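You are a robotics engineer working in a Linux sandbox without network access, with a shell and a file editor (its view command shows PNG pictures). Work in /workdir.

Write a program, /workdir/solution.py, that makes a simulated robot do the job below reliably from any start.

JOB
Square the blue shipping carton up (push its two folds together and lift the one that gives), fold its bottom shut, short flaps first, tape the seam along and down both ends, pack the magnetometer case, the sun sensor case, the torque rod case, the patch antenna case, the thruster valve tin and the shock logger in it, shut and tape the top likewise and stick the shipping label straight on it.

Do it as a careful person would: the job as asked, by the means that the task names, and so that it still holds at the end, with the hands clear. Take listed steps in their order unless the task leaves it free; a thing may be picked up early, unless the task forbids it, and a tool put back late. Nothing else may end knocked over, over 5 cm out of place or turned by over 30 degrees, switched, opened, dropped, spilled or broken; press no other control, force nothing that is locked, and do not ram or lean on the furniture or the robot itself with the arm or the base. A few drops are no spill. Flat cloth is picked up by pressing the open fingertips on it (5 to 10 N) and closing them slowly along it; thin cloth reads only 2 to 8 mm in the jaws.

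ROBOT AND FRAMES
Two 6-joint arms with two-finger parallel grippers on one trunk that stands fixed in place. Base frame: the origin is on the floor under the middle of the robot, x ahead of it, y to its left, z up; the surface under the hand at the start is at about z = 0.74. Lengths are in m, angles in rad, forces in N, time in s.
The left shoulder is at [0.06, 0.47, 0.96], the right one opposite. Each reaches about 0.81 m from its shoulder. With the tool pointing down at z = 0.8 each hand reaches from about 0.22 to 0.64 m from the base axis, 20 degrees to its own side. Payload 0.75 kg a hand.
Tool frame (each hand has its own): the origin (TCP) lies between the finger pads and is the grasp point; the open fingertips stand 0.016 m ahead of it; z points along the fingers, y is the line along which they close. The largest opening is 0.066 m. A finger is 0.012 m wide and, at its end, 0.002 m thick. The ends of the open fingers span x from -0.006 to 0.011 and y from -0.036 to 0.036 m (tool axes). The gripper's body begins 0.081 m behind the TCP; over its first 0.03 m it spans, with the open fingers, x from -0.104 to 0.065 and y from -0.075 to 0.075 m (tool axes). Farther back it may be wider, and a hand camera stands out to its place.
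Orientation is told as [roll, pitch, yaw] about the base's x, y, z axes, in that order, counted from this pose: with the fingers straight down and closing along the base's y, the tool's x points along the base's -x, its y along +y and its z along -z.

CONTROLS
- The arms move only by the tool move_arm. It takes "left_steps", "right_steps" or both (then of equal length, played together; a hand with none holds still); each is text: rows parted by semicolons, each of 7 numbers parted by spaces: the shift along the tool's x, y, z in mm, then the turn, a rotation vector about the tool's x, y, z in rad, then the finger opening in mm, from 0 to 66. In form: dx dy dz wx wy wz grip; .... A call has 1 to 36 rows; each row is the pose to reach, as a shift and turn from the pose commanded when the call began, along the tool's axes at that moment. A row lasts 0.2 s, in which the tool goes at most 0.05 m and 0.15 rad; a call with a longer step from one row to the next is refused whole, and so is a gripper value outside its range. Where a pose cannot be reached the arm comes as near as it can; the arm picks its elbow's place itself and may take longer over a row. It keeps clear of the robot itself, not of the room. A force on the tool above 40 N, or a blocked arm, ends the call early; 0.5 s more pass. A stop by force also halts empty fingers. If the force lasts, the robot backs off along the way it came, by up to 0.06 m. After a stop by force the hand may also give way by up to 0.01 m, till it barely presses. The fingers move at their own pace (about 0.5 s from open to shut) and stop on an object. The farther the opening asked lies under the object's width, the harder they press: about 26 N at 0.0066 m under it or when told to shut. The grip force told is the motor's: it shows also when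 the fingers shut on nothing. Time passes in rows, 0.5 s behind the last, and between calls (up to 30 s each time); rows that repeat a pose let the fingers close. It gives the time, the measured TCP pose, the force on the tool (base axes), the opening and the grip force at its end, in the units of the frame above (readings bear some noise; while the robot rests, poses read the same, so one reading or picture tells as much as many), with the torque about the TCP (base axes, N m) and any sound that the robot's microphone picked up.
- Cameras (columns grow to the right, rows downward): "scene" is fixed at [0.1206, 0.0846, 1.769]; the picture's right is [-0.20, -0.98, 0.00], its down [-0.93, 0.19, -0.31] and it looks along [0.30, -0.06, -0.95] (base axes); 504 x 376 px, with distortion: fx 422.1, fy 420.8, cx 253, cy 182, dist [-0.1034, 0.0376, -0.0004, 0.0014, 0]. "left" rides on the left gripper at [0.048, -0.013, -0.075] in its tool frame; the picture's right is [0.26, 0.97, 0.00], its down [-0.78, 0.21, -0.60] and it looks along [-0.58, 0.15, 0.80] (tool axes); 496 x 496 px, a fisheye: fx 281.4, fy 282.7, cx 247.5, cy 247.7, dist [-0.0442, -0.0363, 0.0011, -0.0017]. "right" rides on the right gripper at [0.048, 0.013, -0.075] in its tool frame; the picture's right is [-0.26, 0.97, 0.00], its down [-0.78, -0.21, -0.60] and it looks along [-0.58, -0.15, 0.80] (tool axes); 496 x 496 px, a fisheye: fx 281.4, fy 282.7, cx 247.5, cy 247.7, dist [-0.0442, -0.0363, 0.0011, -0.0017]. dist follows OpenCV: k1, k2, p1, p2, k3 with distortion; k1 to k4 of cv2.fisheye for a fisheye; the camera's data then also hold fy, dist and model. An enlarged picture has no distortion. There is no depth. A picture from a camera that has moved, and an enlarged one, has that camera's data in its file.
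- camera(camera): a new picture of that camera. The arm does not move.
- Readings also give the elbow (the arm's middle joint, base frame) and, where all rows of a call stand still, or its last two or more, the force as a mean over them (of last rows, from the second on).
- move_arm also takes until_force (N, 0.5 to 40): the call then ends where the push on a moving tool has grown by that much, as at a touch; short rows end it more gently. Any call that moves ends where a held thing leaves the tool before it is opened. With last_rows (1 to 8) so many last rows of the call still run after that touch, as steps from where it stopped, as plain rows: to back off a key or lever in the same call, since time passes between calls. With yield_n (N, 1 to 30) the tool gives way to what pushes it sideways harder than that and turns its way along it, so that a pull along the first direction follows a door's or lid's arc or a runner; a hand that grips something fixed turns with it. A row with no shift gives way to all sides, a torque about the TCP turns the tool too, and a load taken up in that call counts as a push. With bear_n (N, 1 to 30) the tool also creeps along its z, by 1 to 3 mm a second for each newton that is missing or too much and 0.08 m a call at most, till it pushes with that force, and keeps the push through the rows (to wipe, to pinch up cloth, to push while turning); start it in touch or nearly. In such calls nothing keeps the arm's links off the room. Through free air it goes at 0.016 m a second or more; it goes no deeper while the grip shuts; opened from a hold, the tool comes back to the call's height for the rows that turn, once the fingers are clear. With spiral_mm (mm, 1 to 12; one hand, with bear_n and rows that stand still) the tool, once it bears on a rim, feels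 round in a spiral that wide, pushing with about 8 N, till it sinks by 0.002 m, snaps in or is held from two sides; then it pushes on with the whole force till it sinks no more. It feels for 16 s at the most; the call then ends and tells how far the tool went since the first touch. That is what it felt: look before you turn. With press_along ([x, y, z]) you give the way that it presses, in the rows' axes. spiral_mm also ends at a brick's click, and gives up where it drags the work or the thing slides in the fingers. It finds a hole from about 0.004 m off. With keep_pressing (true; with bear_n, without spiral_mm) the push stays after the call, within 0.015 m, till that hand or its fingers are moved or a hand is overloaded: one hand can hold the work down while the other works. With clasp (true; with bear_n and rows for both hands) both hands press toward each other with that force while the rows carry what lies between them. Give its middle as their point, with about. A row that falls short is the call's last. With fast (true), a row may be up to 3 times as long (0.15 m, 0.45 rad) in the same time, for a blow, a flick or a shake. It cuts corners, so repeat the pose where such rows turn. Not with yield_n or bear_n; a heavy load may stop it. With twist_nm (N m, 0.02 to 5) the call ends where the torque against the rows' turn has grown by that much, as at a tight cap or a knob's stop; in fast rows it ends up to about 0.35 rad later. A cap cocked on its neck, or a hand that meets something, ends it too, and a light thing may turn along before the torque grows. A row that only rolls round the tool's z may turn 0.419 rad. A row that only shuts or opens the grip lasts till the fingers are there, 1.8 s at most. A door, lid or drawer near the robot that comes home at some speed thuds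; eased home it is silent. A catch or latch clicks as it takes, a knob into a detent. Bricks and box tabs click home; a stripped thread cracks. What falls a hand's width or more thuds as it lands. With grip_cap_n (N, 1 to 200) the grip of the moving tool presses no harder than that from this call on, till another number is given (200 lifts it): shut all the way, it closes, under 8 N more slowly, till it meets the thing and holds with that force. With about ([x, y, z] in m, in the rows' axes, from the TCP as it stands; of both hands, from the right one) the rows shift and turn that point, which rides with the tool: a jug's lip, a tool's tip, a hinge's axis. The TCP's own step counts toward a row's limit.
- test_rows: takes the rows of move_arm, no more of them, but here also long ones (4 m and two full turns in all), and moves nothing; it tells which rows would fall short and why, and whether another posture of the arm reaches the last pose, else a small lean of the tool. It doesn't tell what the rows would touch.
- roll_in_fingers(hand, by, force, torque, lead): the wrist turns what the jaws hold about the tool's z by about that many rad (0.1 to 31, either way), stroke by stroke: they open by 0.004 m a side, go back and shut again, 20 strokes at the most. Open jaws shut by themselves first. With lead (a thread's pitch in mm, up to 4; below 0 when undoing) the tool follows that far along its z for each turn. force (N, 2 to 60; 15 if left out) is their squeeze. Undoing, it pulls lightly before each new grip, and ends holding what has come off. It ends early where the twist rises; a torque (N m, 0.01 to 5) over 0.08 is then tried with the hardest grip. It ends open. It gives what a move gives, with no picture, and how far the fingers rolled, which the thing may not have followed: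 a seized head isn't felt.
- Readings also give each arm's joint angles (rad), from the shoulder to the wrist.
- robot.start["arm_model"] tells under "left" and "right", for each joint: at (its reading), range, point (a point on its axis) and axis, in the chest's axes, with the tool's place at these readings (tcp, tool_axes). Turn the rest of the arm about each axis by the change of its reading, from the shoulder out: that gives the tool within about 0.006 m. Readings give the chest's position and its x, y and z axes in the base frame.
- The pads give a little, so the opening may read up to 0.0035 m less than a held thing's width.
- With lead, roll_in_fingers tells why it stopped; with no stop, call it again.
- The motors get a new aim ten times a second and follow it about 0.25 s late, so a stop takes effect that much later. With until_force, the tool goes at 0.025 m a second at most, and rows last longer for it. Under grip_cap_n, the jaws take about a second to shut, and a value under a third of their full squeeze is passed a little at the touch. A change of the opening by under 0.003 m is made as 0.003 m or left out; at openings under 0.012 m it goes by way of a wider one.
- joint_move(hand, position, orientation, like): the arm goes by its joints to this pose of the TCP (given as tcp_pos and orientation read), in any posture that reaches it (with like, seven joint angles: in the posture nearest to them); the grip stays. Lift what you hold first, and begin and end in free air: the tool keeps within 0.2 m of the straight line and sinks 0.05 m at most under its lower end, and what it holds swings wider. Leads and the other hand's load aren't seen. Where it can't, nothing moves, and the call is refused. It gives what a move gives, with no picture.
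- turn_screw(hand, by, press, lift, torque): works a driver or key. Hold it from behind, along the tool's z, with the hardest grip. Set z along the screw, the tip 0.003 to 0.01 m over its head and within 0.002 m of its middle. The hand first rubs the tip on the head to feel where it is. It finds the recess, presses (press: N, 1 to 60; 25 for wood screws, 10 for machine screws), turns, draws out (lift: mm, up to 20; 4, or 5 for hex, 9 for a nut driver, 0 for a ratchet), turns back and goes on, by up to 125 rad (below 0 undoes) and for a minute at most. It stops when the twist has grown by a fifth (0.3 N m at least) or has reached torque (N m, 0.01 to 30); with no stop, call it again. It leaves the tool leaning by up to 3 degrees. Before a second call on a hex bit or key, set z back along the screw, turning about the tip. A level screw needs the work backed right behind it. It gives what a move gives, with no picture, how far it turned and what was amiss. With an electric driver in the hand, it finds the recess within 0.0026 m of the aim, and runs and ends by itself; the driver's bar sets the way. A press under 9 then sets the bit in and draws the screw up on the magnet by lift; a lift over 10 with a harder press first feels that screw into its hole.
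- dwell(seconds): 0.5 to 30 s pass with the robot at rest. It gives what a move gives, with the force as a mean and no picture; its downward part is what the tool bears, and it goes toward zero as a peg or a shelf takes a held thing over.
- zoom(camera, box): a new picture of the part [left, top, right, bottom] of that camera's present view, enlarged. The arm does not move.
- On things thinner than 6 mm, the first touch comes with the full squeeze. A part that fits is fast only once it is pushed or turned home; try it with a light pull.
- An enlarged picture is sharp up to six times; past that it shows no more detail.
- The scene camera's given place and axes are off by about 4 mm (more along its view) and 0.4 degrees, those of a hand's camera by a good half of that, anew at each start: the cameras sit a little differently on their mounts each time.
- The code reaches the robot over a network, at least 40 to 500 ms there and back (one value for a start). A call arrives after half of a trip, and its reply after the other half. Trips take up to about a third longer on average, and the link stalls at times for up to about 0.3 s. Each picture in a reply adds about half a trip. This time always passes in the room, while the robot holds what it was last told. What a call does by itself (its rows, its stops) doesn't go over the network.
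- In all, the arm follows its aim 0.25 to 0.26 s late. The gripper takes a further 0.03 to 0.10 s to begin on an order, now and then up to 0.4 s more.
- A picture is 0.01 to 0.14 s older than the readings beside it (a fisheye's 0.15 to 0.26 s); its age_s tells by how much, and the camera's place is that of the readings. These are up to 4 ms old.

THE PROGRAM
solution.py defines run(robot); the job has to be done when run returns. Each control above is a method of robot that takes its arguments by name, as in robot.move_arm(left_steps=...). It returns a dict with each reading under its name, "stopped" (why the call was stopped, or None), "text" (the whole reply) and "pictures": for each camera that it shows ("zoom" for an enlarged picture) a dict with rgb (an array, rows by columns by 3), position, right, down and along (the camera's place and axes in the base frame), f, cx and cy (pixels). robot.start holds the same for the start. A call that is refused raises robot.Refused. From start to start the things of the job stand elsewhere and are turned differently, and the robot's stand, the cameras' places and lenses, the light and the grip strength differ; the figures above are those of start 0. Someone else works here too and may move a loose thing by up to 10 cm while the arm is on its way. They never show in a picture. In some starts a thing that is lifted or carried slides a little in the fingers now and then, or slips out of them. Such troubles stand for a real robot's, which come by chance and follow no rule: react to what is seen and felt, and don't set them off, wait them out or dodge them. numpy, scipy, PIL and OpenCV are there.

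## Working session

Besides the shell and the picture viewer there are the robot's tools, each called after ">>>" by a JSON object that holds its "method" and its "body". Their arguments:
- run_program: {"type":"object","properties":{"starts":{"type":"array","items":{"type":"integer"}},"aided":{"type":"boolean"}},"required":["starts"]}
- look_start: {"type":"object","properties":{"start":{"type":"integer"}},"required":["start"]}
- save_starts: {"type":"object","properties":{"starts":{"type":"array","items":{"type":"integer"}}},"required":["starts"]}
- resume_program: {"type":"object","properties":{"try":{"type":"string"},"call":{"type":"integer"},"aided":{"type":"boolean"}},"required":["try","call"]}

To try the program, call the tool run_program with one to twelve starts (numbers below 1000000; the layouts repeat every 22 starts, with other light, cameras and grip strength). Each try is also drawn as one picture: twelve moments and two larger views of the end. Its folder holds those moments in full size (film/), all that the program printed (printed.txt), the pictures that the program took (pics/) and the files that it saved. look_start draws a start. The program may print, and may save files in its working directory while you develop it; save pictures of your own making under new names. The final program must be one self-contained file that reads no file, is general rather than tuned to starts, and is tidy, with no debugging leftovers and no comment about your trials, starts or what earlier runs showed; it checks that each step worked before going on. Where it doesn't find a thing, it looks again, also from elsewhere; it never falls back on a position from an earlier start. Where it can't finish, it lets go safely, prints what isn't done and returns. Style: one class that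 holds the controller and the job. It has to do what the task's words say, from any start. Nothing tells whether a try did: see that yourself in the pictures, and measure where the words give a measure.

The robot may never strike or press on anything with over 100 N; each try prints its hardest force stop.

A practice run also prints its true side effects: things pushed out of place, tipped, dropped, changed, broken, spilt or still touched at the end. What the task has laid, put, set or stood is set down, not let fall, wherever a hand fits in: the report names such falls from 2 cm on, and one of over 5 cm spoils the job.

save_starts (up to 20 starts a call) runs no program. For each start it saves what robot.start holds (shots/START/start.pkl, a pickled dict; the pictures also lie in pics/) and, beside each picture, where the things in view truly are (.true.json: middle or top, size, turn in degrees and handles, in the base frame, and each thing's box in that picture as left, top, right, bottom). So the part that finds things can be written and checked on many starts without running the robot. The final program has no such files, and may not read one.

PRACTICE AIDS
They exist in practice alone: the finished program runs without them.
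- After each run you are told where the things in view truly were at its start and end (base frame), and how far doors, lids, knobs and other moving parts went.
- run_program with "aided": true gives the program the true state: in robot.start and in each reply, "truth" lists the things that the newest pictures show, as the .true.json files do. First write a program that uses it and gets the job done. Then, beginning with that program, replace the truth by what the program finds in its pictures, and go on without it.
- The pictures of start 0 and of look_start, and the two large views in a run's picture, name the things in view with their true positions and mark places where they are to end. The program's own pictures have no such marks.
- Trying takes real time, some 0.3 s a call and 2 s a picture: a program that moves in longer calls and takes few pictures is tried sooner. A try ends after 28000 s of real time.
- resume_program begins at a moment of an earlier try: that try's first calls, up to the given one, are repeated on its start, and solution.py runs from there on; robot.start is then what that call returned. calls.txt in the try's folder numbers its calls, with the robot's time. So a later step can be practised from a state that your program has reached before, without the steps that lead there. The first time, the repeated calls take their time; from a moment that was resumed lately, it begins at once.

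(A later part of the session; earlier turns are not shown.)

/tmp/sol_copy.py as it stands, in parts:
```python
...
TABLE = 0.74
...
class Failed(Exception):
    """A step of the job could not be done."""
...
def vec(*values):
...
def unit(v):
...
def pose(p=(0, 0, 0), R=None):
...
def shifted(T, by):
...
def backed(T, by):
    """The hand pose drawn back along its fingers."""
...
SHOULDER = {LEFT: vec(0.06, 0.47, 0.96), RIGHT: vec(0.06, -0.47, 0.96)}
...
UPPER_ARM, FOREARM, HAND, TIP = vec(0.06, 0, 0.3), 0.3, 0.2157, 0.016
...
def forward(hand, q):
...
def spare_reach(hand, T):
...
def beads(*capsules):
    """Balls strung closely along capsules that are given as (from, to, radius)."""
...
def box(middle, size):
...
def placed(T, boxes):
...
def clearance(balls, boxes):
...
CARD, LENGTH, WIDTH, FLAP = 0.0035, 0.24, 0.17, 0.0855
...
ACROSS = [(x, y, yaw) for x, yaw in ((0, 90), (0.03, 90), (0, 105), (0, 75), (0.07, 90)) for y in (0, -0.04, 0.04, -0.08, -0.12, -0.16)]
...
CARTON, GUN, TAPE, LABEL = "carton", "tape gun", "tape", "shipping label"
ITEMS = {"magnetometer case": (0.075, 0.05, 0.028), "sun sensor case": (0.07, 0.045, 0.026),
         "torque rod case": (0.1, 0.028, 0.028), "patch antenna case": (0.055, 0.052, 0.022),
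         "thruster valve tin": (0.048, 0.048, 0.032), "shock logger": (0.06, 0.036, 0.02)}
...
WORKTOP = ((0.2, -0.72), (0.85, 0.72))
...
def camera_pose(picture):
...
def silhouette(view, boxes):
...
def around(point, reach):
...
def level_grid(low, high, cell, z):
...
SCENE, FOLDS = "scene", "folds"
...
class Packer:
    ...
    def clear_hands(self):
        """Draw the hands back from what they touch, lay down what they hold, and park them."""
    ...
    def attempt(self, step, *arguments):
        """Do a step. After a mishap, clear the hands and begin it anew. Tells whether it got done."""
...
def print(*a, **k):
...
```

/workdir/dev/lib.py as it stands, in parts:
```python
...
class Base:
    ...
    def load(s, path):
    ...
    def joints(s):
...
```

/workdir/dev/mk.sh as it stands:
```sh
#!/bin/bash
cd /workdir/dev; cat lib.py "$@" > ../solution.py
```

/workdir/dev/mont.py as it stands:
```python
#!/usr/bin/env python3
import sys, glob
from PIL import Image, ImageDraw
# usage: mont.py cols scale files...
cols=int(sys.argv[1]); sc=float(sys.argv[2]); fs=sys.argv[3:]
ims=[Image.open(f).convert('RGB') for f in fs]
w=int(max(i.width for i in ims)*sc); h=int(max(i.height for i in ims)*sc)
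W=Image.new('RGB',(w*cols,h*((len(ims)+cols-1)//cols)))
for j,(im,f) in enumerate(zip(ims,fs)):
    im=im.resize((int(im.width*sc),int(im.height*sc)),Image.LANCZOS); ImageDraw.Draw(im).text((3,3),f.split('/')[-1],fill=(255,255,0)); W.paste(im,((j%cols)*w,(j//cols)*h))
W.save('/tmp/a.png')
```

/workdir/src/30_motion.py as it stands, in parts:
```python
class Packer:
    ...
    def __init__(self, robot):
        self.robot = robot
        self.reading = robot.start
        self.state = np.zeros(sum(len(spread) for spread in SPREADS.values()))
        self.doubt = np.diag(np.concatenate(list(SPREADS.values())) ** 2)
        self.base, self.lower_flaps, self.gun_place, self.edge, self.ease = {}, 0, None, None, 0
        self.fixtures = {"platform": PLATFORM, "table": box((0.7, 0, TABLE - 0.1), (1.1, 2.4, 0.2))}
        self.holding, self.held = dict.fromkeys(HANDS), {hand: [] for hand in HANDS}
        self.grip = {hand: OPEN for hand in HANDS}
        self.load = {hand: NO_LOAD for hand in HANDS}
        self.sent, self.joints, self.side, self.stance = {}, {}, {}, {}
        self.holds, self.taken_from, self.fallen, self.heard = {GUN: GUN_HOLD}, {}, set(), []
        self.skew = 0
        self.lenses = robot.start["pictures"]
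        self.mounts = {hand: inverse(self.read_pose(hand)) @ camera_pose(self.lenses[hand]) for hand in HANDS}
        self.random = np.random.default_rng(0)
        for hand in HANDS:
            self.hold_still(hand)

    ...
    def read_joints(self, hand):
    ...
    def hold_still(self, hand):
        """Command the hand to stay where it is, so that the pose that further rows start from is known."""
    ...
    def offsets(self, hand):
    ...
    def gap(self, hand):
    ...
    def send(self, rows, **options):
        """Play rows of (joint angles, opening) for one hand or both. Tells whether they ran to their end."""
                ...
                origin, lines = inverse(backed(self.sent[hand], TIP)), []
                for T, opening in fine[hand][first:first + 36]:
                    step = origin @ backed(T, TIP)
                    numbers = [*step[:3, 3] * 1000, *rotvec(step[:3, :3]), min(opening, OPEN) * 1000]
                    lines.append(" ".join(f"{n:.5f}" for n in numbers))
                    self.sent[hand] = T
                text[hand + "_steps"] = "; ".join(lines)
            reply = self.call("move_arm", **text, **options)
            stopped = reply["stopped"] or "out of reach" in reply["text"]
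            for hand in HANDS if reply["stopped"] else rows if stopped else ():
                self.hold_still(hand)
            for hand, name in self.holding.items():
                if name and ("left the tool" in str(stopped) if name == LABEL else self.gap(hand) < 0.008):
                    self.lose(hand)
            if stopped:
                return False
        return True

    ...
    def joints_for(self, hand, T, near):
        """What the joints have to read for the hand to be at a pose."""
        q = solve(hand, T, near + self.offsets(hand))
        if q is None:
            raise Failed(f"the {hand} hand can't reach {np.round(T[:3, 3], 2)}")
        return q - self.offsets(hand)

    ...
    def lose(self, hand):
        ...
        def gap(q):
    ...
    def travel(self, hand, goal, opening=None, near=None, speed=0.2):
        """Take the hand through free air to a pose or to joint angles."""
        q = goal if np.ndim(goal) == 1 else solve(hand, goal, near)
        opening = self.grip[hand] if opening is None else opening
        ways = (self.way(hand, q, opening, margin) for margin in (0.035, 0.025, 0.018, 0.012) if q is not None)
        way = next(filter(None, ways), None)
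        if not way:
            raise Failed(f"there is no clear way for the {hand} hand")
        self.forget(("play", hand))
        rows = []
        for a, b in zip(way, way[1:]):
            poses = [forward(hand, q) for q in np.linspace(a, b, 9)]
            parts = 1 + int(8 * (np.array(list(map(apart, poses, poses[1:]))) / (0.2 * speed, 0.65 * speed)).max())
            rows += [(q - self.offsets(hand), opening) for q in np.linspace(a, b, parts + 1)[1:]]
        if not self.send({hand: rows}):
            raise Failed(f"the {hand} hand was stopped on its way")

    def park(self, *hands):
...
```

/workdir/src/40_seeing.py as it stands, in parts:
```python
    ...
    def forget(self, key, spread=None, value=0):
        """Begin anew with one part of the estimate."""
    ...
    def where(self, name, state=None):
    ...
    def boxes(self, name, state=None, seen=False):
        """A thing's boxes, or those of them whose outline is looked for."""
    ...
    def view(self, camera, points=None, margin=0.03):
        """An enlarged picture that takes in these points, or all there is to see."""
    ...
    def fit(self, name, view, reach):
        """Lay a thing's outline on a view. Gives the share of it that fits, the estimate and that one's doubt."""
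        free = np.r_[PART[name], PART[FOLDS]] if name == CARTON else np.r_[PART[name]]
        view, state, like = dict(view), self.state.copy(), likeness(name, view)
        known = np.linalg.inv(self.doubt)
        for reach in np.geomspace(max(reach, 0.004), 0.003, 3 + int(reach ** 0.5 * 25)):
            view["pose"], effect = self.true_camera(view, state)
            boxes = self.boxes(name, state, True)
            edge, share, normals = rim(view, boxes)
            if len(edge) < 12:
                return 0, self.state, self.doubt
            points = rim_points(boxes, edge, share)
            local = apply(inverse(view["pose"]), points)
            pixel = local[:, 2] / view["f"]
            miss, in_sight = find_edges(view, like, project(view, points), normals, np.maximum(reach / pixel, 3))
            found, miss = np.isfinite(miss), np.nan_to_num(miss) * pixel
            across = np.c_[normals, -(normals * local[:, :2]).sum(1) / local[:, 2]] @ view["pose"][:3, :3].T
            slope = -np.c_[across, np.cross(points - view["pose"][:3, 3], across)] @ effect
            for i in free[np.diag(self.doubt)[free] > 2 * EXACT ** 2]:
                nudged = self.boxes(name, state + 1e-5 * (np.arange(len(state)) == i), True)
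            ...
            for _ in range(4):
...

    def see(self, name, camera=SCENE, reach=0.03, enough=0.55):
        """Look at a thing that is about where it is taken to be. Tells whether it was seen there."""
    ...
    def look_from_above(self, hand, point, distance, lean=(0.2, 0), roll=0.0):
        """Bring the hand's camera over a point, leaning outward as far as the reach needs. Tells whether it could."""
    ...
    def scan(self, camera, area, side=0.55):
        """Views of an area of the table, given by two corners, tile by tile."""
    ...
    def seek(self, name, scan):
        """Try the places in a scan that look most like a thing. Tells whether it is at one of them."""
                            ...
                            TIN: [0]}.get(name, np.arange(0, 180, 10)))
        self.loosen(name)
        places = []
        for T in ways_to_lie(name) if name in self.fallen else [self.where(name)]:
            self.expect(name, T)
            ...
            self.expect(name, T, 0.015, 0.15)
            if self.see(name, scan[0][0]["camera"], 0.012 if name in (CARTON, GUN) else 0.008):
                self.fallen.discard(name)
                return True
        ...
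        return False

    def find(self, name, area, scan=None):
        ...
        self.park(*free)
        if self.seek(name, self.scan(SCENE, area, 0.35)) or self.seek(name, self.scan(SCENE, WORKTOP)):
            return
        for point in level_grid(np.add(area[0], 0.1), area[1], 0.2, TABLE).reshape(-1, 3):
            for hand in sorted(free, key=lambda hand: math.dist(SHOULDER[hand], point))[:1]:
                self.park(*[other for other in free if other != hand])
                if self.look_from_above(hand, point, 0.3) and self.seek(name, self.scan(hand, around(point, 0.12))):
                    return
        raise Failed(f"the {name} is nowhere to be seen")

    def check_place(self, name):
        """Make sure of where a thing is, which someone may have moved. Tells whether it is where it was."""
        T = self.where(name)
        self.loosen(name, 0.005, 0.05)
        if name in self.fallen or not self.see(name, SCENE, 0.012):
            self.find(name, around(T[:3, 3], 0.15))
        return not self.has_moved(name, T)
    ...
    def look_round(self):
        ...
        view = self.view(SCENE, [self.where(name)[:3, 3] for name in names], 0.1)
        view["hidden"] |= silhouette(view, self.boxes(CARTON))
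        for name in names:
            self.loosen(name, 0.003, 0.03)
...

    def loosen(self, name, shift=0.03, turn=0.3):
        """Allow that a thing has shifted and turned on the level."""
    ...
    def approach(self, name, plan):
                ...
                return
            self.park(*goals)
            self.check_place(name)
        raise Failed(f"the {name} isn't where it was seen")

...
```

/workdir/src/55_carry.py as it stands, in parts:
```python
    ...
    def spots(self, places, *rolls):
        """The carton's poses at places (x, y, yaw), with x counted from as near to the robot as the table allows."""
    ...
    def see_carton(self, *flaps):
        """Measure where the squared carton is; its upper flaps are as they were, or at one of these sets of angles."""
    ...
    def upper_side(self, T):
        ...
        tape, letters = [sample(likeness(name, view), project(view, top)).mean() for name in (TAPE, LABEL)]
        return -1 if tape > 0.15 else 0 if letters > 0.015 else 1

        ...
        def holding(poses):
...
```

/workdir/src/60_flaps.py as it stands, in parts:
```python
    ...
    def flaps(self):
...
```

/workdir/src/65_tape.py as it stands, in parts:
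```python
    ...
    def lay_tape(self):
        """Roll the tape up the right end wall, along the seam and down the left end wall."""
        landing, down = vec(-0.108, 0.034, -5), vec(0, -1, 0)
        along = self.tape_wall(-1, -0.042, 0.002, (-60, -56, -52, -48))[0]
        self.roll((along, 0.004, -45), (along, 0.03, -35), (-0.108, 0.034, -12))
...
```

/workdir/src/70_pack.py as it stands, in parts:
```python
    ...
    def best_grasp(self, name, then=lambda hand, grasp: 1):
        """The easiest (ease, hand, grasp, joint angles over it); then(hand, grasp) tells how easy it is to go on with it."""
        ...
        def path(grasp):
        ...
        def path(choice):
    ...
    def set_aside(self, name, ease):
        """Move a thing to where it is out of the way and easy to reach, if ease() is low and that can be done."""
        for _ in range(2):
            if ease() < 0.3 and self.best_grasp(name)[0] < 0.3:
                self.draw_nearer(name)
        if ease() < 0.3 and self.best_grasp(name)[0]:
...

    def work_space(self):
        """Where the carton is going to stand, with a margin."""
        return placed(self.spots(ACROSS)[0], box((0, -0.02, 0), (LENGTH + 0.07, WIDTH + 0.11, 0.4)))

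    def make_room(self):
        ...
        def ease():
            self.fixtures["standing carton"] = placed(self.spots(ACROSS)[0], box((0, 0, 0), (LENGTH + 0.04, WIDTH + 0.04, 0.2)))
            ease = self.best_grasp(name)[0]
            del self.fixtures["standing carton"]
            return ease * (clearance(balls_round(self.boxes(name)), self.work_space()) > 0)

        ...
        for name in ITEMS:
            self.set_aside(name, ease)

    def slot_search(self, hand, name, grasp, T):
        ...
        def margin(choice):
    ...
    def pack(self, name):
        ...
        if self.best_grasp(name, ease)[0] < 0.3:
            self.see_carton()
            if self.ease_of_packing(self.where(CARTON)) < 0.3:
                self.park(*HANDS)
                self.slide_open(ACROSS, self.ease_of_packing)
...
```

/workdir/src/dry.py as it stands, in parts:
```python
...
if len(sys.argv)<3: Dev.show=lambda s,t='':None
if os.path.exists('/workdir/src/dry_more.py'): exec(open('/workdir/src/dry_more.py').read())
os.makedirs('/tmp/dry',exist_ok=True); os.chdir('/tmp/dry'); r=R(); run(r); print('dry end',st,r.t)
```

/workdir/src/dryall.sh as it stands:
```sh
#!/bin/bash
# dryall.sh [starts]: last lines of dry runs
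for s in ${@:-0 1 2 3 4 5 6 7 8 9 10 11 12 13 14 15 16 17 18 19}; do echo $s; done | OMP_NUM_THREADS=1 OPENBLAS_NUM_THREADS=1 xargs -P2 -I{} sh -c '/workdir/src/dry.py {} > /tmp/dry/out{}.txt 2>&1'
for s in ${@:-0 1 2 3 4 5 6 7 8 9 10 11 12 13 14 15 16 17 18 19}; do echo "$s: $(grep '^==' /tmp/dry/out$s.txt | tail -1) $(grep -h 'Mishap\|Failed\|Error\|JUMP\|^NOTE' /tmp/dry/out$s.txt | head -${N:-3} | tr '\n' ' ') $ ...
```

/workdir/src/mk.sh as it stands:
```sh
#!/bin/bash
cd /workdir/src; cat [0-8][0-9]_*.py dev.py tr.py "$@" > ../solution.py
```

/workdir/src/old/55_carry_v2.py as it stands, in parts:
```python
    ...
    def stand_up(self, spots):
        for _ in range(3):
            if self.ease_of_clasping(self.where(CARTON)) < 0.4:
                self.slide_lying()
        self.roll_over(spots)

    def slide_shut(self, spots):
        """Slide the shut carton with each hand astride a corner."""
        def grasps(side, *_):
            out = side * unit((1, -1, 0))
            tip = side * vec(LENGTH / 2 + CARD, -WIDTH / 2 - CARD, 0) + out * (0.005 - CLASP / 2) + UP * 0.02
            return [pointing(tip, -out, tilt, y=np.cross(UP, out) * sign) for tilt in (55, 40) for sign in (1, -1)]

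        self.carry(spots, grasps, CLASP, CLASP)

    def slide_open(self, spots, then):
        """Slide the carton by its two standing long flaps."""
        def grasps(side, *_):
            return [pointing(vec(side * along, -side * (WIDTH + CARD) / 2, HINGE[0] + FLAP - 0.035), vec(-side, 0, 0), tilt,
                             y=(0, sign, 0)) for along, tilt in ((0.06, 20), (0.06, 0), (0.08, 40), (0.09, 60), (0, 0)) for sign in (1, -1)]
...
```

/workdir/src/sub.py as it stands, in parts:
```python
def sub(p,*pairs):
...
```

```bash
cd /workdir; python3 dev/mont.py 4 0.62 runs/104_start35/f0161_patch.png runs/104_start35/f0162_patch.png runs/104_start35/f0188_patch.png runs/104_start35/f0192_patch.png runs/104_start39/f0128_patch.png runs/104_start39/f0184_patch.png runs/104_start39/f0208_patch.png runs/104_start39/f0212_patch.png; awk '/^== 4/{p=1} p' runs/104_start38/log.txt | awk '/fit patch|Mishap/' | head -18 | cut -c1-100; grep "fit patch" runs/104_start39/log.txt | head -8 | cut -c1-100; awk '/^== 2/{p=1} /^== 3/{p=0} p' runs/104_start53/log.txt | grep -v "^\[" | cut -c1-150 | head -30
```

```text
  [127] fit patch scene 0.00 [ 0.615 -0.072  0.751] 131.3  
  [128] fit patch scene 0.51 [ 0.617 -0.069  0.751] 133.1  
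  [130] fit patch scene 0.32 [ 0.727 -0.055  0.751] -102.0  
  [131] fit patch scene 0.52 [ 0.617 -0.069  0.751] 133.3  
  [132] fit patch scene 0.08 [ 0.767 -0.035  0.751] 159.5  
  [134] fit patch scene 0.25 [ 0.734 -0.031  0.751] -87.0  
  [135] fit patch scene 0.50 [ 0.617 -0.069  0.751] 133.3  
  [136] fit patch scene 0.21 [ 0.752 -0.067  0.751] -141.7  
  [143] fit patch scene 0.29 [ 0.738 -0.048  0.751] -143.1  
  [144] fit patch scene 0.39 [ 0.647 -0.472  0.751] -179.5  
  [145] fit patch scene 0.29 [ 0.719 -0.474  0.751] 133.7  
  [146] fit patch scene 0.24 [ 0.845 -0.1    0.751] 125.0  
  [154] fit patch right 0.24 [ 0.747 -0.044  0.751] 133.7  [ 0.1  0.2 -0.3 -0.4  0.4  2.5]
  [156] fit patch right 0.29 [ 0.732 -0.031  0.751] 145.6  [ 0.1  0.2 -0.3 -0.4  0.5  2.5]
  [158] fit patch right 0.19 [ 0.742 -0.179  0.751] -155.5  [ 0.1  0.2 -0.3 -0.4  0.5  2.5]
Mishap: the patch antenna case is nowhere to be seen.
  [161] fit patch scene 0.00 [ 0.615 -0.072  0.751] 131.3  
  [162] fit patch scene 0.51 [ 0.617 -0.069  0.751] 132.9  
  [12] fit patch scene 0.93 [0.374 0.244 0.751] 32.9  
  [44] fit patch scene 0.72 [0.373 0.239 0.751] 32.5  
  [128] fit patch scene 0.69 [0.373 0.239 0.751] 32.9  
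  [160] fit patch scene 0.00 [0.372 0.237 0.751] 32.6  
  [184] fit patch scene 0.12 [0.377 0.231 0.751] 29.8  
  [186] fit patch scene 0.39 [0.448 0.196 0.751] 89.5  
  [187] fit patch scene 0.37 [0.375 0.198 0.751] -179.5  
  [188] fit patch scene 0.27 [0.504 0.198 0.751] 168.1  
== 2 make room
  [44] fit magnetometer scene 0.32 [ 0.573 -0.049  0.754] 150.5  
  [45] fit magnetometer scene 0.89 [ 0.572 -0.049  0.754] 150.6  
  [44] fit sun scene 0.99 [0.441 0.146 0.753] 22.5  
  [44] fit torque scene 0.34 [0.391 0.317 0.754] 90.6  
  [46] fit torque scene 0.77 [0.39  0.317 0.754] 91.4  
  [44] fit patch scene 0.54 [0.526 0.324 0.751] 82.5  
  [47] fit patch scene 0.98 [0.526 0.325 0.751] 82.4  
  [44] fit thruster scene 0.57 [0.587 0.18  0.756] 0.0  
  [44] fit shock scene 1.00 [0.436 0.224 0.75 ] 7.3  
  [44] fit tape scene 0.89 [ 0.438 -0.481  0.769] 13.9  
   why ['T', 0.05, 0] right 
   why ['T', 0.05, 0] right 
   why ['T', 0.05, 0] right 
   why ['T', 0.05, -12] right 
   why ['T', 0.05, -12] right 
   why ['T', 0.05, -12] right 
  easiest take the magnetometer case ['T', 0.05, -45] {'l': (0.22, [-0.8, 0.8, 1.3, 0.4, 0.2, -0.7])}
  [52] fit magnetometer scene 0.91 [ 0.569 -0.137  0.754] 151.1  
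  easiest take the magnetometer case ['T', 0.05, 0] {'r': (0.67, [0.5, 0.8, 1.0, 0.1, 1.2, 1.0])}
  easiest take the sun sensor case ['T', 0.045, 0] {'l': (0.94, [-0.7, 0.6, 1.4, 0.0, 1.2, -1.1])}
  [55] fit sun left 1.00 [0.44  0.147 0.753] 22.8  [ 0.   0.1  0.1 -0.8 -1.8 -4.2]
  easiest set down the sun sensor case [[0.316, 0.225, 0.753], 5.122] {'l': (1.0, [-0.8, 0.3, 2.1, 0.0, 0.8, 0.0])}
  [68] fit sun scene 1.00 [0.316 0.222 0.753] -44.4  
 truth ([0.349, -0.078, 0.742], -73.0, 0) lw=2 lbf=0 fbf=0 ltf=0 ftf=0 bw=178 bbf=0 btf=0
checkpoint s2 call 68
```

View /tmp/a.png

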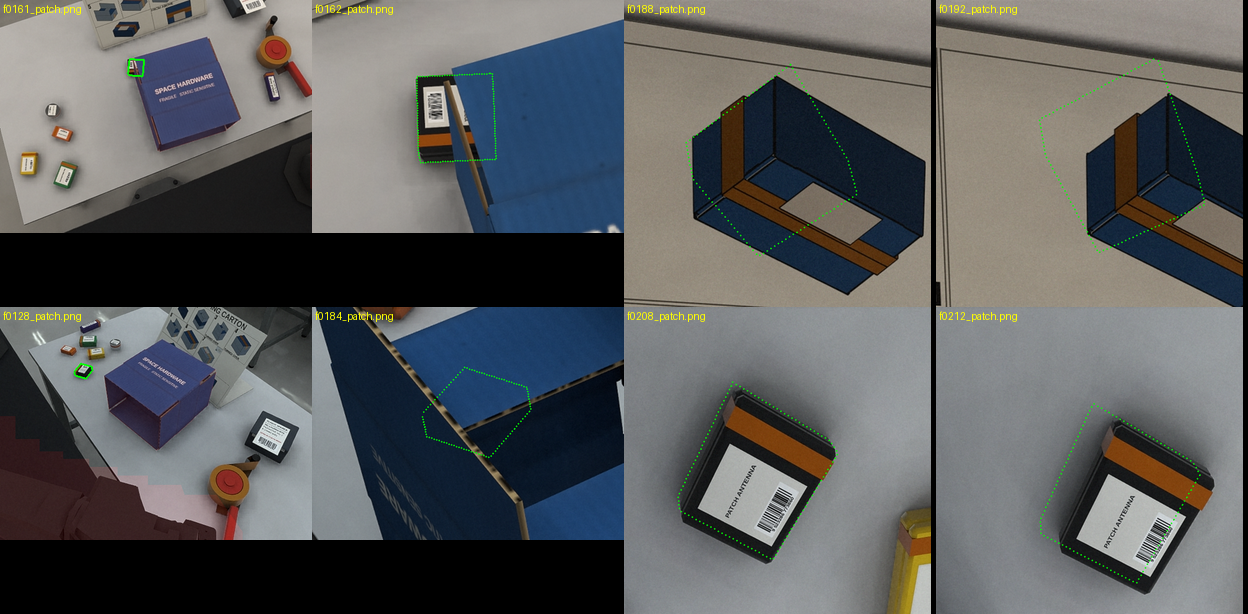

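```bash
cd /workdir; grep -B4 -A4 "don't get round" runs/104_start40/log.txt | cut -c1-170; echo; grep -B4 -A4 "isn't between" runs/104_start44/log.txt | cut -c1-170; echo; grep -B4 -A2 "SHORT" runs/104_start50/log.txt | cut -c1-200;  grep -B3 -A3 "STOP" runs/104_start44/log.txt | cut -c1-130
```

```text
  easiest take the torque rod case ['T', 0.028, -12] {'l': (0.55, [-0.6, 0.8, 1.0, 0.2, 1.1, -1.4])}
  [341] fit torque left 0.88 [0.6   0.144 0.754] 37.6  [ 0.1  0.1  0.1  0.9  2.2 -2.9]
[342] t=833 mv | l [0.597 0.143 0.767] e[ 1 -1  2] F[-8  5  3] g46.0 | r [ 0.151 -0.61   1.047] e[0 1 4] F[ 1 -1  0] g60.5
[343] t=834 mv | l [0.603 0.14  0.763] e[ 3 -3 10] F[-10   6   6] g46.0 | r [ 0.151 -0.61   1.047] e[0 1 4] F[0 0 0] g60.5
Mishap: the fingers don't get round the torque rod case.
[344] t=836 mv | l [0.6   0.141 0.835] e[0 0 1] F[-2  1 -3] g46.0 | r [ 0.151 -0.61   1.047] e[0 1 4] F[ 1  0 -1] g60.5
  [346] fit torque scene 0.14 [0.597 0.148 0.754] 39.0  
  [348] fit torque scene 0.98 [0.622 0.198 0.754] 38.6  
  easiest take the torque rod case ['T', 0.028, -12] {'l': (0.7, [-0.5, 0.8, 1.1, 0.1, 1.0, -1.3])}

  easiest take the patch antenna case ['T', 0.055, 0] {'l': (1.0, [-0.2, 0.7, 1.2, 0.0, 1.2, -0.0])}
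  [345] fit patch left 0.65 [0.567 0.353 0.751] 76.9  [ 0.7 -0.2  0.2 -0.9  1.6  0.4]
[346] t=943 mv | l [0.567 0.353 0.758] e[0 1 1] F[2 0 3] g66.0 | r [ 0.151 -0.611  1.049] e[1 0 6] F[ 0  0 -1] g59.8
[347] t=944 mv | l [0.567 0.353 0.746] e[0 1 0] F[ 2 -1  1] g66.0 | r [ 0.151 -0.611  1.049] e[1 0 6] F[-1  1  0] g59.8
Mishap: the patch antenna case isn't between the fingers.
[350] t=950 mv | l [0.568 0.353 0.817] e[1 0 0] F[ 1  0 -2] g15.0 | r [ 0.151 -0.611  1.049] e[1 0 6] F[0 0 0] g59.8
  [352] fit patch scene 0.00 [0.567 0.353 0.751] 76.9  
  [354] fit patch scene 1.00 [0.498 0.357 0.751] 165.7  
  easiest take the patch antenna case ['T', 0.055, 0] {'l': (0.98, [-0.3, 0.5, 1.6, 0.0, 1.0, -1.6])}

[280] t=684 mv | l [0.393 0.123 0.876] e[ 9  8 -1] F[-4 18  4] g59.8 | r [ 0.392 -0.125  0.877] e[ 6 -8 -1] F[ -6 -18   4] g60.5
[282] t=693 mv | l [0.353 0.124 0.881] e[7 7 0] F[-3 14  4] g59.8 | r [ 0.35  -0.123  0.877] e[ 5 -6 -4] F[ -4 -15   3] g60.5
[283] t=694 mv | l [0.354 0.124 0.876] e[9 7 1] F[-3 16  6] g59.8 | r [ 0.351 -0.124  0.874] e[ 5 -7 -2] F[ -5 -15   4] g60.1
[285] t=698 mv | l [0.35  0.159 0.875] e[0 0 0] F[ 3 -2 -5] g59.5 | r [ 0.345 -0.158  0.875] e[-1  0  1] F[ 3  2 -5] g60.1
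SHORT 286 ["left hand out of reach, approached as far as the arm can: row 18 (row 18: the arm can't take that pose from this posture; short by 0.006 m and 0.017 rad)"]
Mishap: the left hand was stopped on its way.
[289] t=714 mv | l [0.151 0.613 1.045] e[0 1 2] F[ 1  1 -1] g59.5 | r [ 0.342 -0.172  0.934] e[-1 -1 -2] F[ 4  1 -5] g60.1
--
  easiest take the thruster valve tin ['T', 0.048, 0] {'l': (0.81, [-0.6, 0.3, 1.9, 0.0, 0.9, -2.7])}
  easiest take the shock logger ['T', 0.036, 0] {'l': (0.97, [-0.3, 0.1, 2.2, 0.0, 0.8, -2.5])}
  easiest hold the carton T {'l': (0.1, [-0.3, 0.7, 2.0, 1.5, -1.5, -2.0])}
  easiest hold the carton T {'r': (0.97, [0.3, 0.7, 2.0, -1.5, -1.5, 2.0])}
SHORT 299 ["left hand out of reach, approached as far as the arm can: row 20 (row 20: the arm can't take that pose from this posture; short by 0.009 m and 0.035 rad)"]
Mishap: the left hand was stopped on its way.
  [302] fit magnetometer scene 0.58 [0.491 0.455 0.754] 10.1  
  [65] fit carton left 0.97 [ 0.376 -0.102  0.747] 86.0 [ 2.  0.  0. -1.  0.] [ 0.5  0.2  0.  -0.9  1.8 -0.1]
  [67] fit carton right 0.98 [ 0.377 -0.101  0.747] 84.6 [2. 0. 0. 0. 0.] [ 0.2 -0.5 -0.   1.2  1.5  1.7]
[68] t=133 mv | l [0.397 0.115 0.746] e[ 0 -1  1] F[-3  4  3] g0.0/17 | r [ 0.32  -0.3    0.758] e[-3  0  0] F[-2  0  2] g36.1
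[69] t=135 STOP stopped in row 10 (right hand): the force on the tool passed its limit at 46 N (the readings are fro | l [0.398 0.
[71] t=137 mv | l [0.397 0.115 0.739] e[0 0 0] F[-2  2  0] g0.0/18 | r [ 0.321 -0.299  0.753] e[0 0 0] F[-2 -1  6] g35.9
[72] t=140 mv | l [0.397 0.106 0.743] e[0 0 1] F[-5  3  2] g0.0/18 | r [ 0.326 -0.29   0.76 ] e[1 0 0] F[-3 -1  2] g36.1
[73] t=142 mv | l [0.398 0.102 0.746] e[11 19 -8] F[ 4 16  0] g0.0/17 | r [ 0.326 -0.286  0.761] e[  1 -10  -5] F[ -5 -17  -4] g39
```

```bash
cd /workdir/src; cat > /tmp/e.py <<'E'
import sys; sys.path.insert(0,'/workdir/src')
from sub import sub
sub('30_motion.py',
('''        """What the joints have to read for the hand to be at a pose."""
''','''        """What the joints have to read for the hand to be at a pose, or as near as it gets to one just out of reach."""
        T = shifted(T, unit(SHOULDER[hand] - backed(T, HAND)[:3, 3]) * np.clip(0.004 - spare_reach(hand, T), 0, 0.008))
'''),
('''        ways = (self.way(hand, q, opening, margin) for margin in (0.035, 0.025, 0.018, 0.012) if q is not None)
        way = next(filter(None, ways), None)
        if not way:
            raise Failed(f"there is no clear way for the {hand} hand")
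        self.forget(("play", hand))
        rows = []
        for a, b in zip(way, way[1:]):
            poses = [forward(hand, q) for q in np.linspace(a, b, 9)]
            parts = 1 + int(8 * (np.array(list(map(apart, poses, poses[1:]))) / (0.2 * speed, 0.65 * speed)).max())
            rows += [(q - self.offsets(hand), opening) for q in np.linspace(a, b, parts + 1)[1:]]
        if not self.send({hand: rows}):
            raise Failed(f"the {hand} hand was stopped on its way")
''','''        for _ in range(3):
            ways = (self.way(hand, q, opening, margin) for margin in (0.035, 0.025, 0.018, 0.012) if q is not None)
            way = next(filter(None, ways), None)
            if not way:
                raise Failed(f"there is no clear way for the {hand} hand")
            self.forget(("play", hand))
            rows = []
            for a, b in zip(way, way[1:]):
                poses = [forward(hand, between) for between in np.linspace(a, b, 9)]
                parts = 1 + int(8 * (np.array(list(map(apart, poses, poses[1:]))) / (0.2 * speed, 0.65 * speed)).max())
                rows += [(between - self.offsets(hand), opening) for between in np.linspace(a, b, parts + 1)[1:]]
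            if self.send({hand: rows}) and np.abs(self.read_joints(hand) - self.joints[hand]).max() < 1:
                return
            if self.stopped:
                break
            self.hold_still(hand)
        raise Failed(f"the {hand} hand was stopped on its way")
'''),
('''            stopped = reply["stopped"] or "out of reach" in reply["text"]
            for hand in HANDS if reply["stopped"] else rows if stopped else ():
                self.hold_still(hand)
            for hand, name in self.holding.items():
                if name and ("left the tool" in str(stopped) if name == LABEL else self.gap(hand) < 0.008):
                    self.lose(hand)
            if stopped:
                return False
''','''            self.stopped, short = reply["stopped"], "out of reach" in reply["text"]
            for hand in HANDS if self.stopped else rows if short else ():
                self.hold_still(hand)
            for hand, name in self.holding.items():
                if name and ("left the tool" in str(self.stopped) if name == LABEL else self.gap(hand) < 0.008):
                    self.lose(hand)
            if self.stopped or short:
                return False
'''),
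('        self.skew = 0\n','        self.skew, self.stopped = 0, None\n'))
sub('40_seeing.py',
('''        known = np.linalg.inv(self.doubt)
''','''        if view["camera"] == SCENE and name in (*ITEMS, GUN):
            view["hidden"] = view["hidden"] | silhouette(view, self.boxes(CARTON))
        known = np.linalg.inv(self.doubt)
'''),
('''            if self.see(name, scan[0][0]["camera"], 0.012 if name in (CARTON, GUN) else 0.008):
''','''            if self.see(name, camera, 0.015 if camera in HANDS else 0.012 if name in (CARTON, GUN) else 0.008):
'''),
('''        self.loosen(name)
        places = []
''','''        self.loosen(name)
        camera, places = scan[0][0]["camera"], []
'''),
('''        if self.seek(name, self.scan(SCENE, area, 0.35)) or self.seek(name, self.scan(SCENE, WORKTOP)):
            return
        for point in level_grid(np.add(area[0], 0.1), area[1], 0.2, TABLE).reshape(-1, 3):
            for hand in sorted(free, key=lambda hand: math.dist(SHOULDER[hand], point))[:1]:
                self.park(*[other for other in free if other != hand])
                if self.look_from_above(hand, point, 0.3) and self.seek(name, self.scan(hand, around(point, 0.12))):
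                    return
        raise Failed(f"the {name} is nowhere to be seen")

    def check_place(self, name):
        """Make sure of where a thing is, which someone may have moved. Tells whether it is where it was."""
        T = self.where(name)
        self.loosen(name, 0.005, 0.05)
        if name in self.fallen or not self.see(name, SCENE, 0.012):
''','''        if self.seek(name, self.scan(SCENE, area, 0.35)):
            return
        points = level_grid(np.add(area[0], 0.03), area[1], 0.12, TABLE).reshape(-1, 3)
        for point in sorted(points, key=lambda point: math.dist(point[:2], np.mean(area, 0))):
            for hand in sorted(free, key=lambda hand: math.dist(SHOULDER[hand], point))[:1]:
                self.park(*[other for other in free if other != hand])
                seen = self.look_from_above(hand, point, 0.3) and self.seek(name, self.scan(hand, around(point, 0.1)))
                if seen:
                    return self.park(hand)
        self.park(*free)
        if not self.seek(name, self.scan(SCENE, WORKTOP)):
            raise Failed(f"the {name} is nowhere to be seen")

    def behind_carton(self, name):
        """Tells whether the carton is in the way of the scene camera's view of a thing on the table."""
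        middle = self.where(name)[:3, 3]
        sight = beads((middle, camera_pose(self.lenses[SCENE])[:3, 3], 0.015))
        return name in (*ITEMS, GUN) and clearance(sight, self.boxes(CARTON)) < 0

    def check_place(self, name, surely=False):
        """Make sure of where a thing is, which someone may have moved. Tells whether it is where it was.

        Unless it has to be sure, a thing behind the carton is left to be looked at by the hand that takes it.
        """
        T = self.where(name)
        self.loosen(name, 0.005, 0.05)
        if name in self.fallen or not (self.see(name, SCENE, 0.012) or self.behind_carton(name) and not surely):
'''),
('''        view["hidden"] |= silhouette(view, self.boxes(CARTON))
''',''),
('''            self.park(*goals)
            self.check_place(name)
''','''            self.park(*goals)
            self.check_place(name, surely=True)
'''))
sub('40_seeing.py',('''                seen = self.look_from_above(hand, point, 0.3) and self.seek(name, self.scan(hand, around(point, 0.1)))
                if seen:
                    return self.park(hand)
''','''                if self.look_from_above(hand, point, 0.3) and self.seek(name, self.scan(hand, around(point, 0.1))):
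                    return
'''))
sub('70_pack.py',
('''            self.fixtures["standing carton"] = placed(self.spots(ACROSS)[0], box((0, 0, 0), (LENGTH + 0.04, WIDTH + 0.04, 0.2)))
            ease = self.best_grasp(name)[0]
            del self.fixtures["standing carton"]
''','''            carton, self.fixtures[CARTON] = self.base.pop(CARTON), self.work_space(0.04, 0.04, 0)
            ease = self.best_grasp(name)[0]
            self.base[CARTON] = carton
            del self.fixtures[CARTON]
'''),
('''    def work_space(self):
        """Where the carton is going to stand, with a margin."""
        return placed(self.spots(ACROSS)[0], box((0, -0.02, 0), (LENGTH + 0.07, WIDTH + 0.11, 0.4)))
''','''    def work_space(self, longer=0.07, wider=0.11, ahead=0.02):
        """Where the carton is going to stand, with a margin."""
        x, y = self.spots(ACROSS)[0][:2, 3]
        return box((x + ahead, y, TABLE), (WIDTH + wider, LENGTH + longer, 0.4))
'''),
('''            self.set_aside(name, ease)
''','''            if not self.attempt(self.set_aside, name, ease):
                self.clear_hands()
'''),
('''        for _ in range(2):
            if ease() < 0.3 and self.best_grasp(name)[0] < 0.3:
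''','''        if name in self.fallen:
            self.check_place(name)
        for _ in range(2):
            if ease() < 0.3 and self.best_grasp(name)[0] < 0.3:
'''))
sub('65_tape.py',('''        landing, down = vec(-0.108, 0.034, -5), vec(0, -1, 0)
''','''        self.check_shut()
        landing, down = vec(-0.108, 0.034, -5), vec(0, -1, 0)
'''))
sub('60_flaps.py',('''        self.see_carton()
        if self.flaps()[::2].min() < 80:
''','''        self.check_shut()

    def check_shut(self):
        self.see_carton([90] * 4, (48, 90, 48, 90))
        if self.flaps()[::2].min() < 80:
'''))
sub('55_carry.py',('letters > 0.015','letters > 0.03'))
E
python3 /tmp/e.py; cat sub.py; grep -n "checkpoint s[346]" ../runs/104_start{35,38,39,53}/log.txt; cat z.py
```

```text
def sub(p,*pairs):
    s=open(p).read()
    for a,b in pairs:
        assert s.count(a)==1,(p,a,s.count(a)); s=s.replace(a,b)
    open(p,'w').write(s)
../runs/104_start35/log.txt:131:checkpoint s3 call 160
../runs/104_start35/log.txt:210:checkpoint s4 call 292
../runs/104_start38/log.txt:109:checkpoint s3 call 126
../runs/104_start38/log.txt:188:checkpoint s4 call 258
../runs/104_start39/log.txt:110:checkpoint s3 call 127
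../runs/104_start39/log.txt:131:checkpoint s4 call 145
../runs/104_start53/log.txt:94:checkpoint s3 call 103
../runs/104_start53/log.txt:117:checkpoint s4 call 123
../runs/104_start53/log.txt:225:checkpoint s6 call 243
def run(robot):
    def go(s):
        s.survey(); s.lower_flaps = SQUARE
        for n in ITEMS: del s.base[n]
        for x, y, yaw in ((0.35, -0.1, 145), (0.35,-0.16,135)):
            s.expect_carton(s.resting(upright((x, y, 0), rad(yaw))), [90] * 5); o = []
            for s.skew in (0, 15, -15, 30, -30):
                o.append((s.skew, round(float(rehearse(RIGHT, s.lowering())[0]), 2), [round(float(rehearse(RIGHT, s.peeling((p, s.skew)), s.room(RIGHT, *HANDS, LABEL, 'feeder', opening=0.024))[0]), 2) for p in (22, 28, 35, 42, 50)]))
            print(s.where(LABEL)[:2, 3], round(math.degrees(azimuth(s.where(LABEL)[:3, 0]))), *o)
            if os.environ['DRY'] != 'start1': break
    stages(robot, go)
```

```bash
cd /workdir/src; cat > yr.py <<'E'

_run = run
def run(robot):
    for f in sorted(glob.glob('/workdir/runs/*/s[0-9]*.pkl'))[::-1]:
        d = pickle.load(open(f, 'rb'))
        if 'last' in d and np.allclose(d['last'][1:], np.r_[robot.start['left_tcp_pos'], robot.start['right_tcp_pos']], atol=0.002) and -1 < robot.start['time'] - d['last'][0] < 12:
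            k = int(re.search(r's(\d+).pkl', f).group(1)); return _run(robot, k + 1, 's%d' % k, k + MORE)
    builtins.print('no checkpoint')
E
echo "MORE = 1" > /tmp/m.py; ./mk.sh y.py; cp ../solution.py /tmp/sol_copy.py; SOL=/tmp/sol_copy.py N=6 ./dryall.sh 9 13; ./mk.sh y.py yr.py /tmp/m.py
```

```text
9: == 17 see that the label is straight NOTE 0.35,-0.04,90  NOTE 0.35,-0.16,135  NOTE 0.38,0.04,90  NOTE 0.35,-0.10,145   dry end 9 1251.3
13: == 17 see that the label is straight NOTE 0.35,0.00,90  NOTE 0.35,-0.16,135  NOTE 0.35,0.00,90  NOTE 0.35,-0.10,145   dry end 13 1293.
```

>>> {"method": "resume_program", "body": {"try": "104_start39", "call": 145, "aided": true}}

```text
start 39: the program ran to its end; ended at 989 s after 269 calls; force stops 0; side effects: none; picture: runs/105_start39/film.png
truly, at the start (base frame, m): blue shipping carton middle [0.501, -0.066, 0.742], turned -78.0 degrees; magnetometer case middle [0.482, 0.399, 0.754], turned 148.0 degrees; blue shipping carton inside top [0.457, -0.075, 0.828], turned -78.0 degrees; sun sensor case middle [0.303, 0.098, 0.753], turned -88.0 degrees; torque rod case middle [0.502, 0.192, 0.754], turned 58.0 degrees; patch antenna case middle [0.373, 0.236, 0.751], turned 124.0 degrees; thruster valve tin middle [0.568, 0.302, 0.756], turned -62.0 degrees; shock logger middle [0.382, 0.395, 0.75], turned -60.0 degrees; shipping label middle [0.682, -0.435, 0.815], turned -72.0 degrees; blue shipping carton front bottom flap middle [0.409, -0.086, 0.742], turned to 0.0 degrees (shut 90.0, open 0.0); blue shipping carton left bottom flap middle [0.406, -0.051, 0.749], turned to 0.0 degrees (shut 90.0, open 0.0); blue shipping carton back bottom flap middle [0.444, -0.252, 0.752], turned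 to 0.0 degrees (shut 90.0, open 0.0); blue shipping carton left wall middle [0.494, -0.032, 0.749], turned to 2.0 degrees (shut 90.0, open 0.0); blue shipping carton back wall middle [0.536, -0.232, 0.752], turned to 178.0 degrees (shut 90.0, open 0.0); blue shipping carton left top flap middle [0.582, -0.013, 0.749], turned to 0.0 degrees (shut 90.0, open 0.0); blue shipping carton front top flap middle [0.593, -0.047, 0.742], turned to 0.0 degrees (shut 90.0, open 0.0)
truly, at the end (base frame, m): blue shipping carton middle [0.379, -0.032, 0.876], turned -40.0 degrees; magnetometer case middle [0.482, 0.399, 0.754], turned 148.0 degrees; blue shipping carton inside top [0.434, 0.035, 0.921], turned -40.0 degrees; sun sensor case middle [0.469, 0.301, 0.753], turned 158.0 degrees; torque rod case middle [0.547, 0.499, 0.754], turned 4.0 degrees; patch antenna case middle [0.373, 0.236, 0.751], turned 124.0 degrees; thruster valve tin middle [0.568, 0.302, 0.756], turned -62.0 degrees; shock logger middle [0.382, 0.395, 0.75], turned -60.0 degrees; shipping label middle [0.682, -0.435, 0.815], turned -72.0 degrees; red tape gun middle [0.446, -0.495, 0.769], turned 33.0 degrees
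truly, parts that move: blue shipping carton front bottom flap turns from 90 (shut) to 0 (open) degrees: 0 at the start, 0 to 90.3 on the way, 90.3 at the end; blue shipping carton left bottom flap turns from 90 (shut) to 0 (open) degrees: 0 at the start, 0 to 149.6 on the way, 90.3 at the end; blue shipping carton back bottom flap turns from 90 (shut) to 0 (open) degrees: 0 at the start, -0.7 to 90.3 on the way, 90.3 at the end; blue shipping carton left wall turns from 90 (shut) to 0 (open) degrees: 2 at the start, 2 to 135 on the way, 92.1 at the end; blue shipping carton back wall turns from 90 (shut) to 0 (open) degrees: 178 at the start, 45 to 178 on the way, 87.9 at the end; blue shipping carton left top flap turns from 90 (shut) to 0 (open) degrees: 0 at the start, 0 to 0 on the way, 0 at the end; blue shipping carton front top flap turns from 90 (shut) to 0 (open) degrees: 0 at the start, -0.3 to 2.7 on the way, 1.8 at the end; blue shipping carton back top flap turns from 90 (shut) to 0 (open) degrees: 0 at the start, -0.3 to 1.8 on the way, 1.3 at the end
NOT DONE shut and tape its bottom
```

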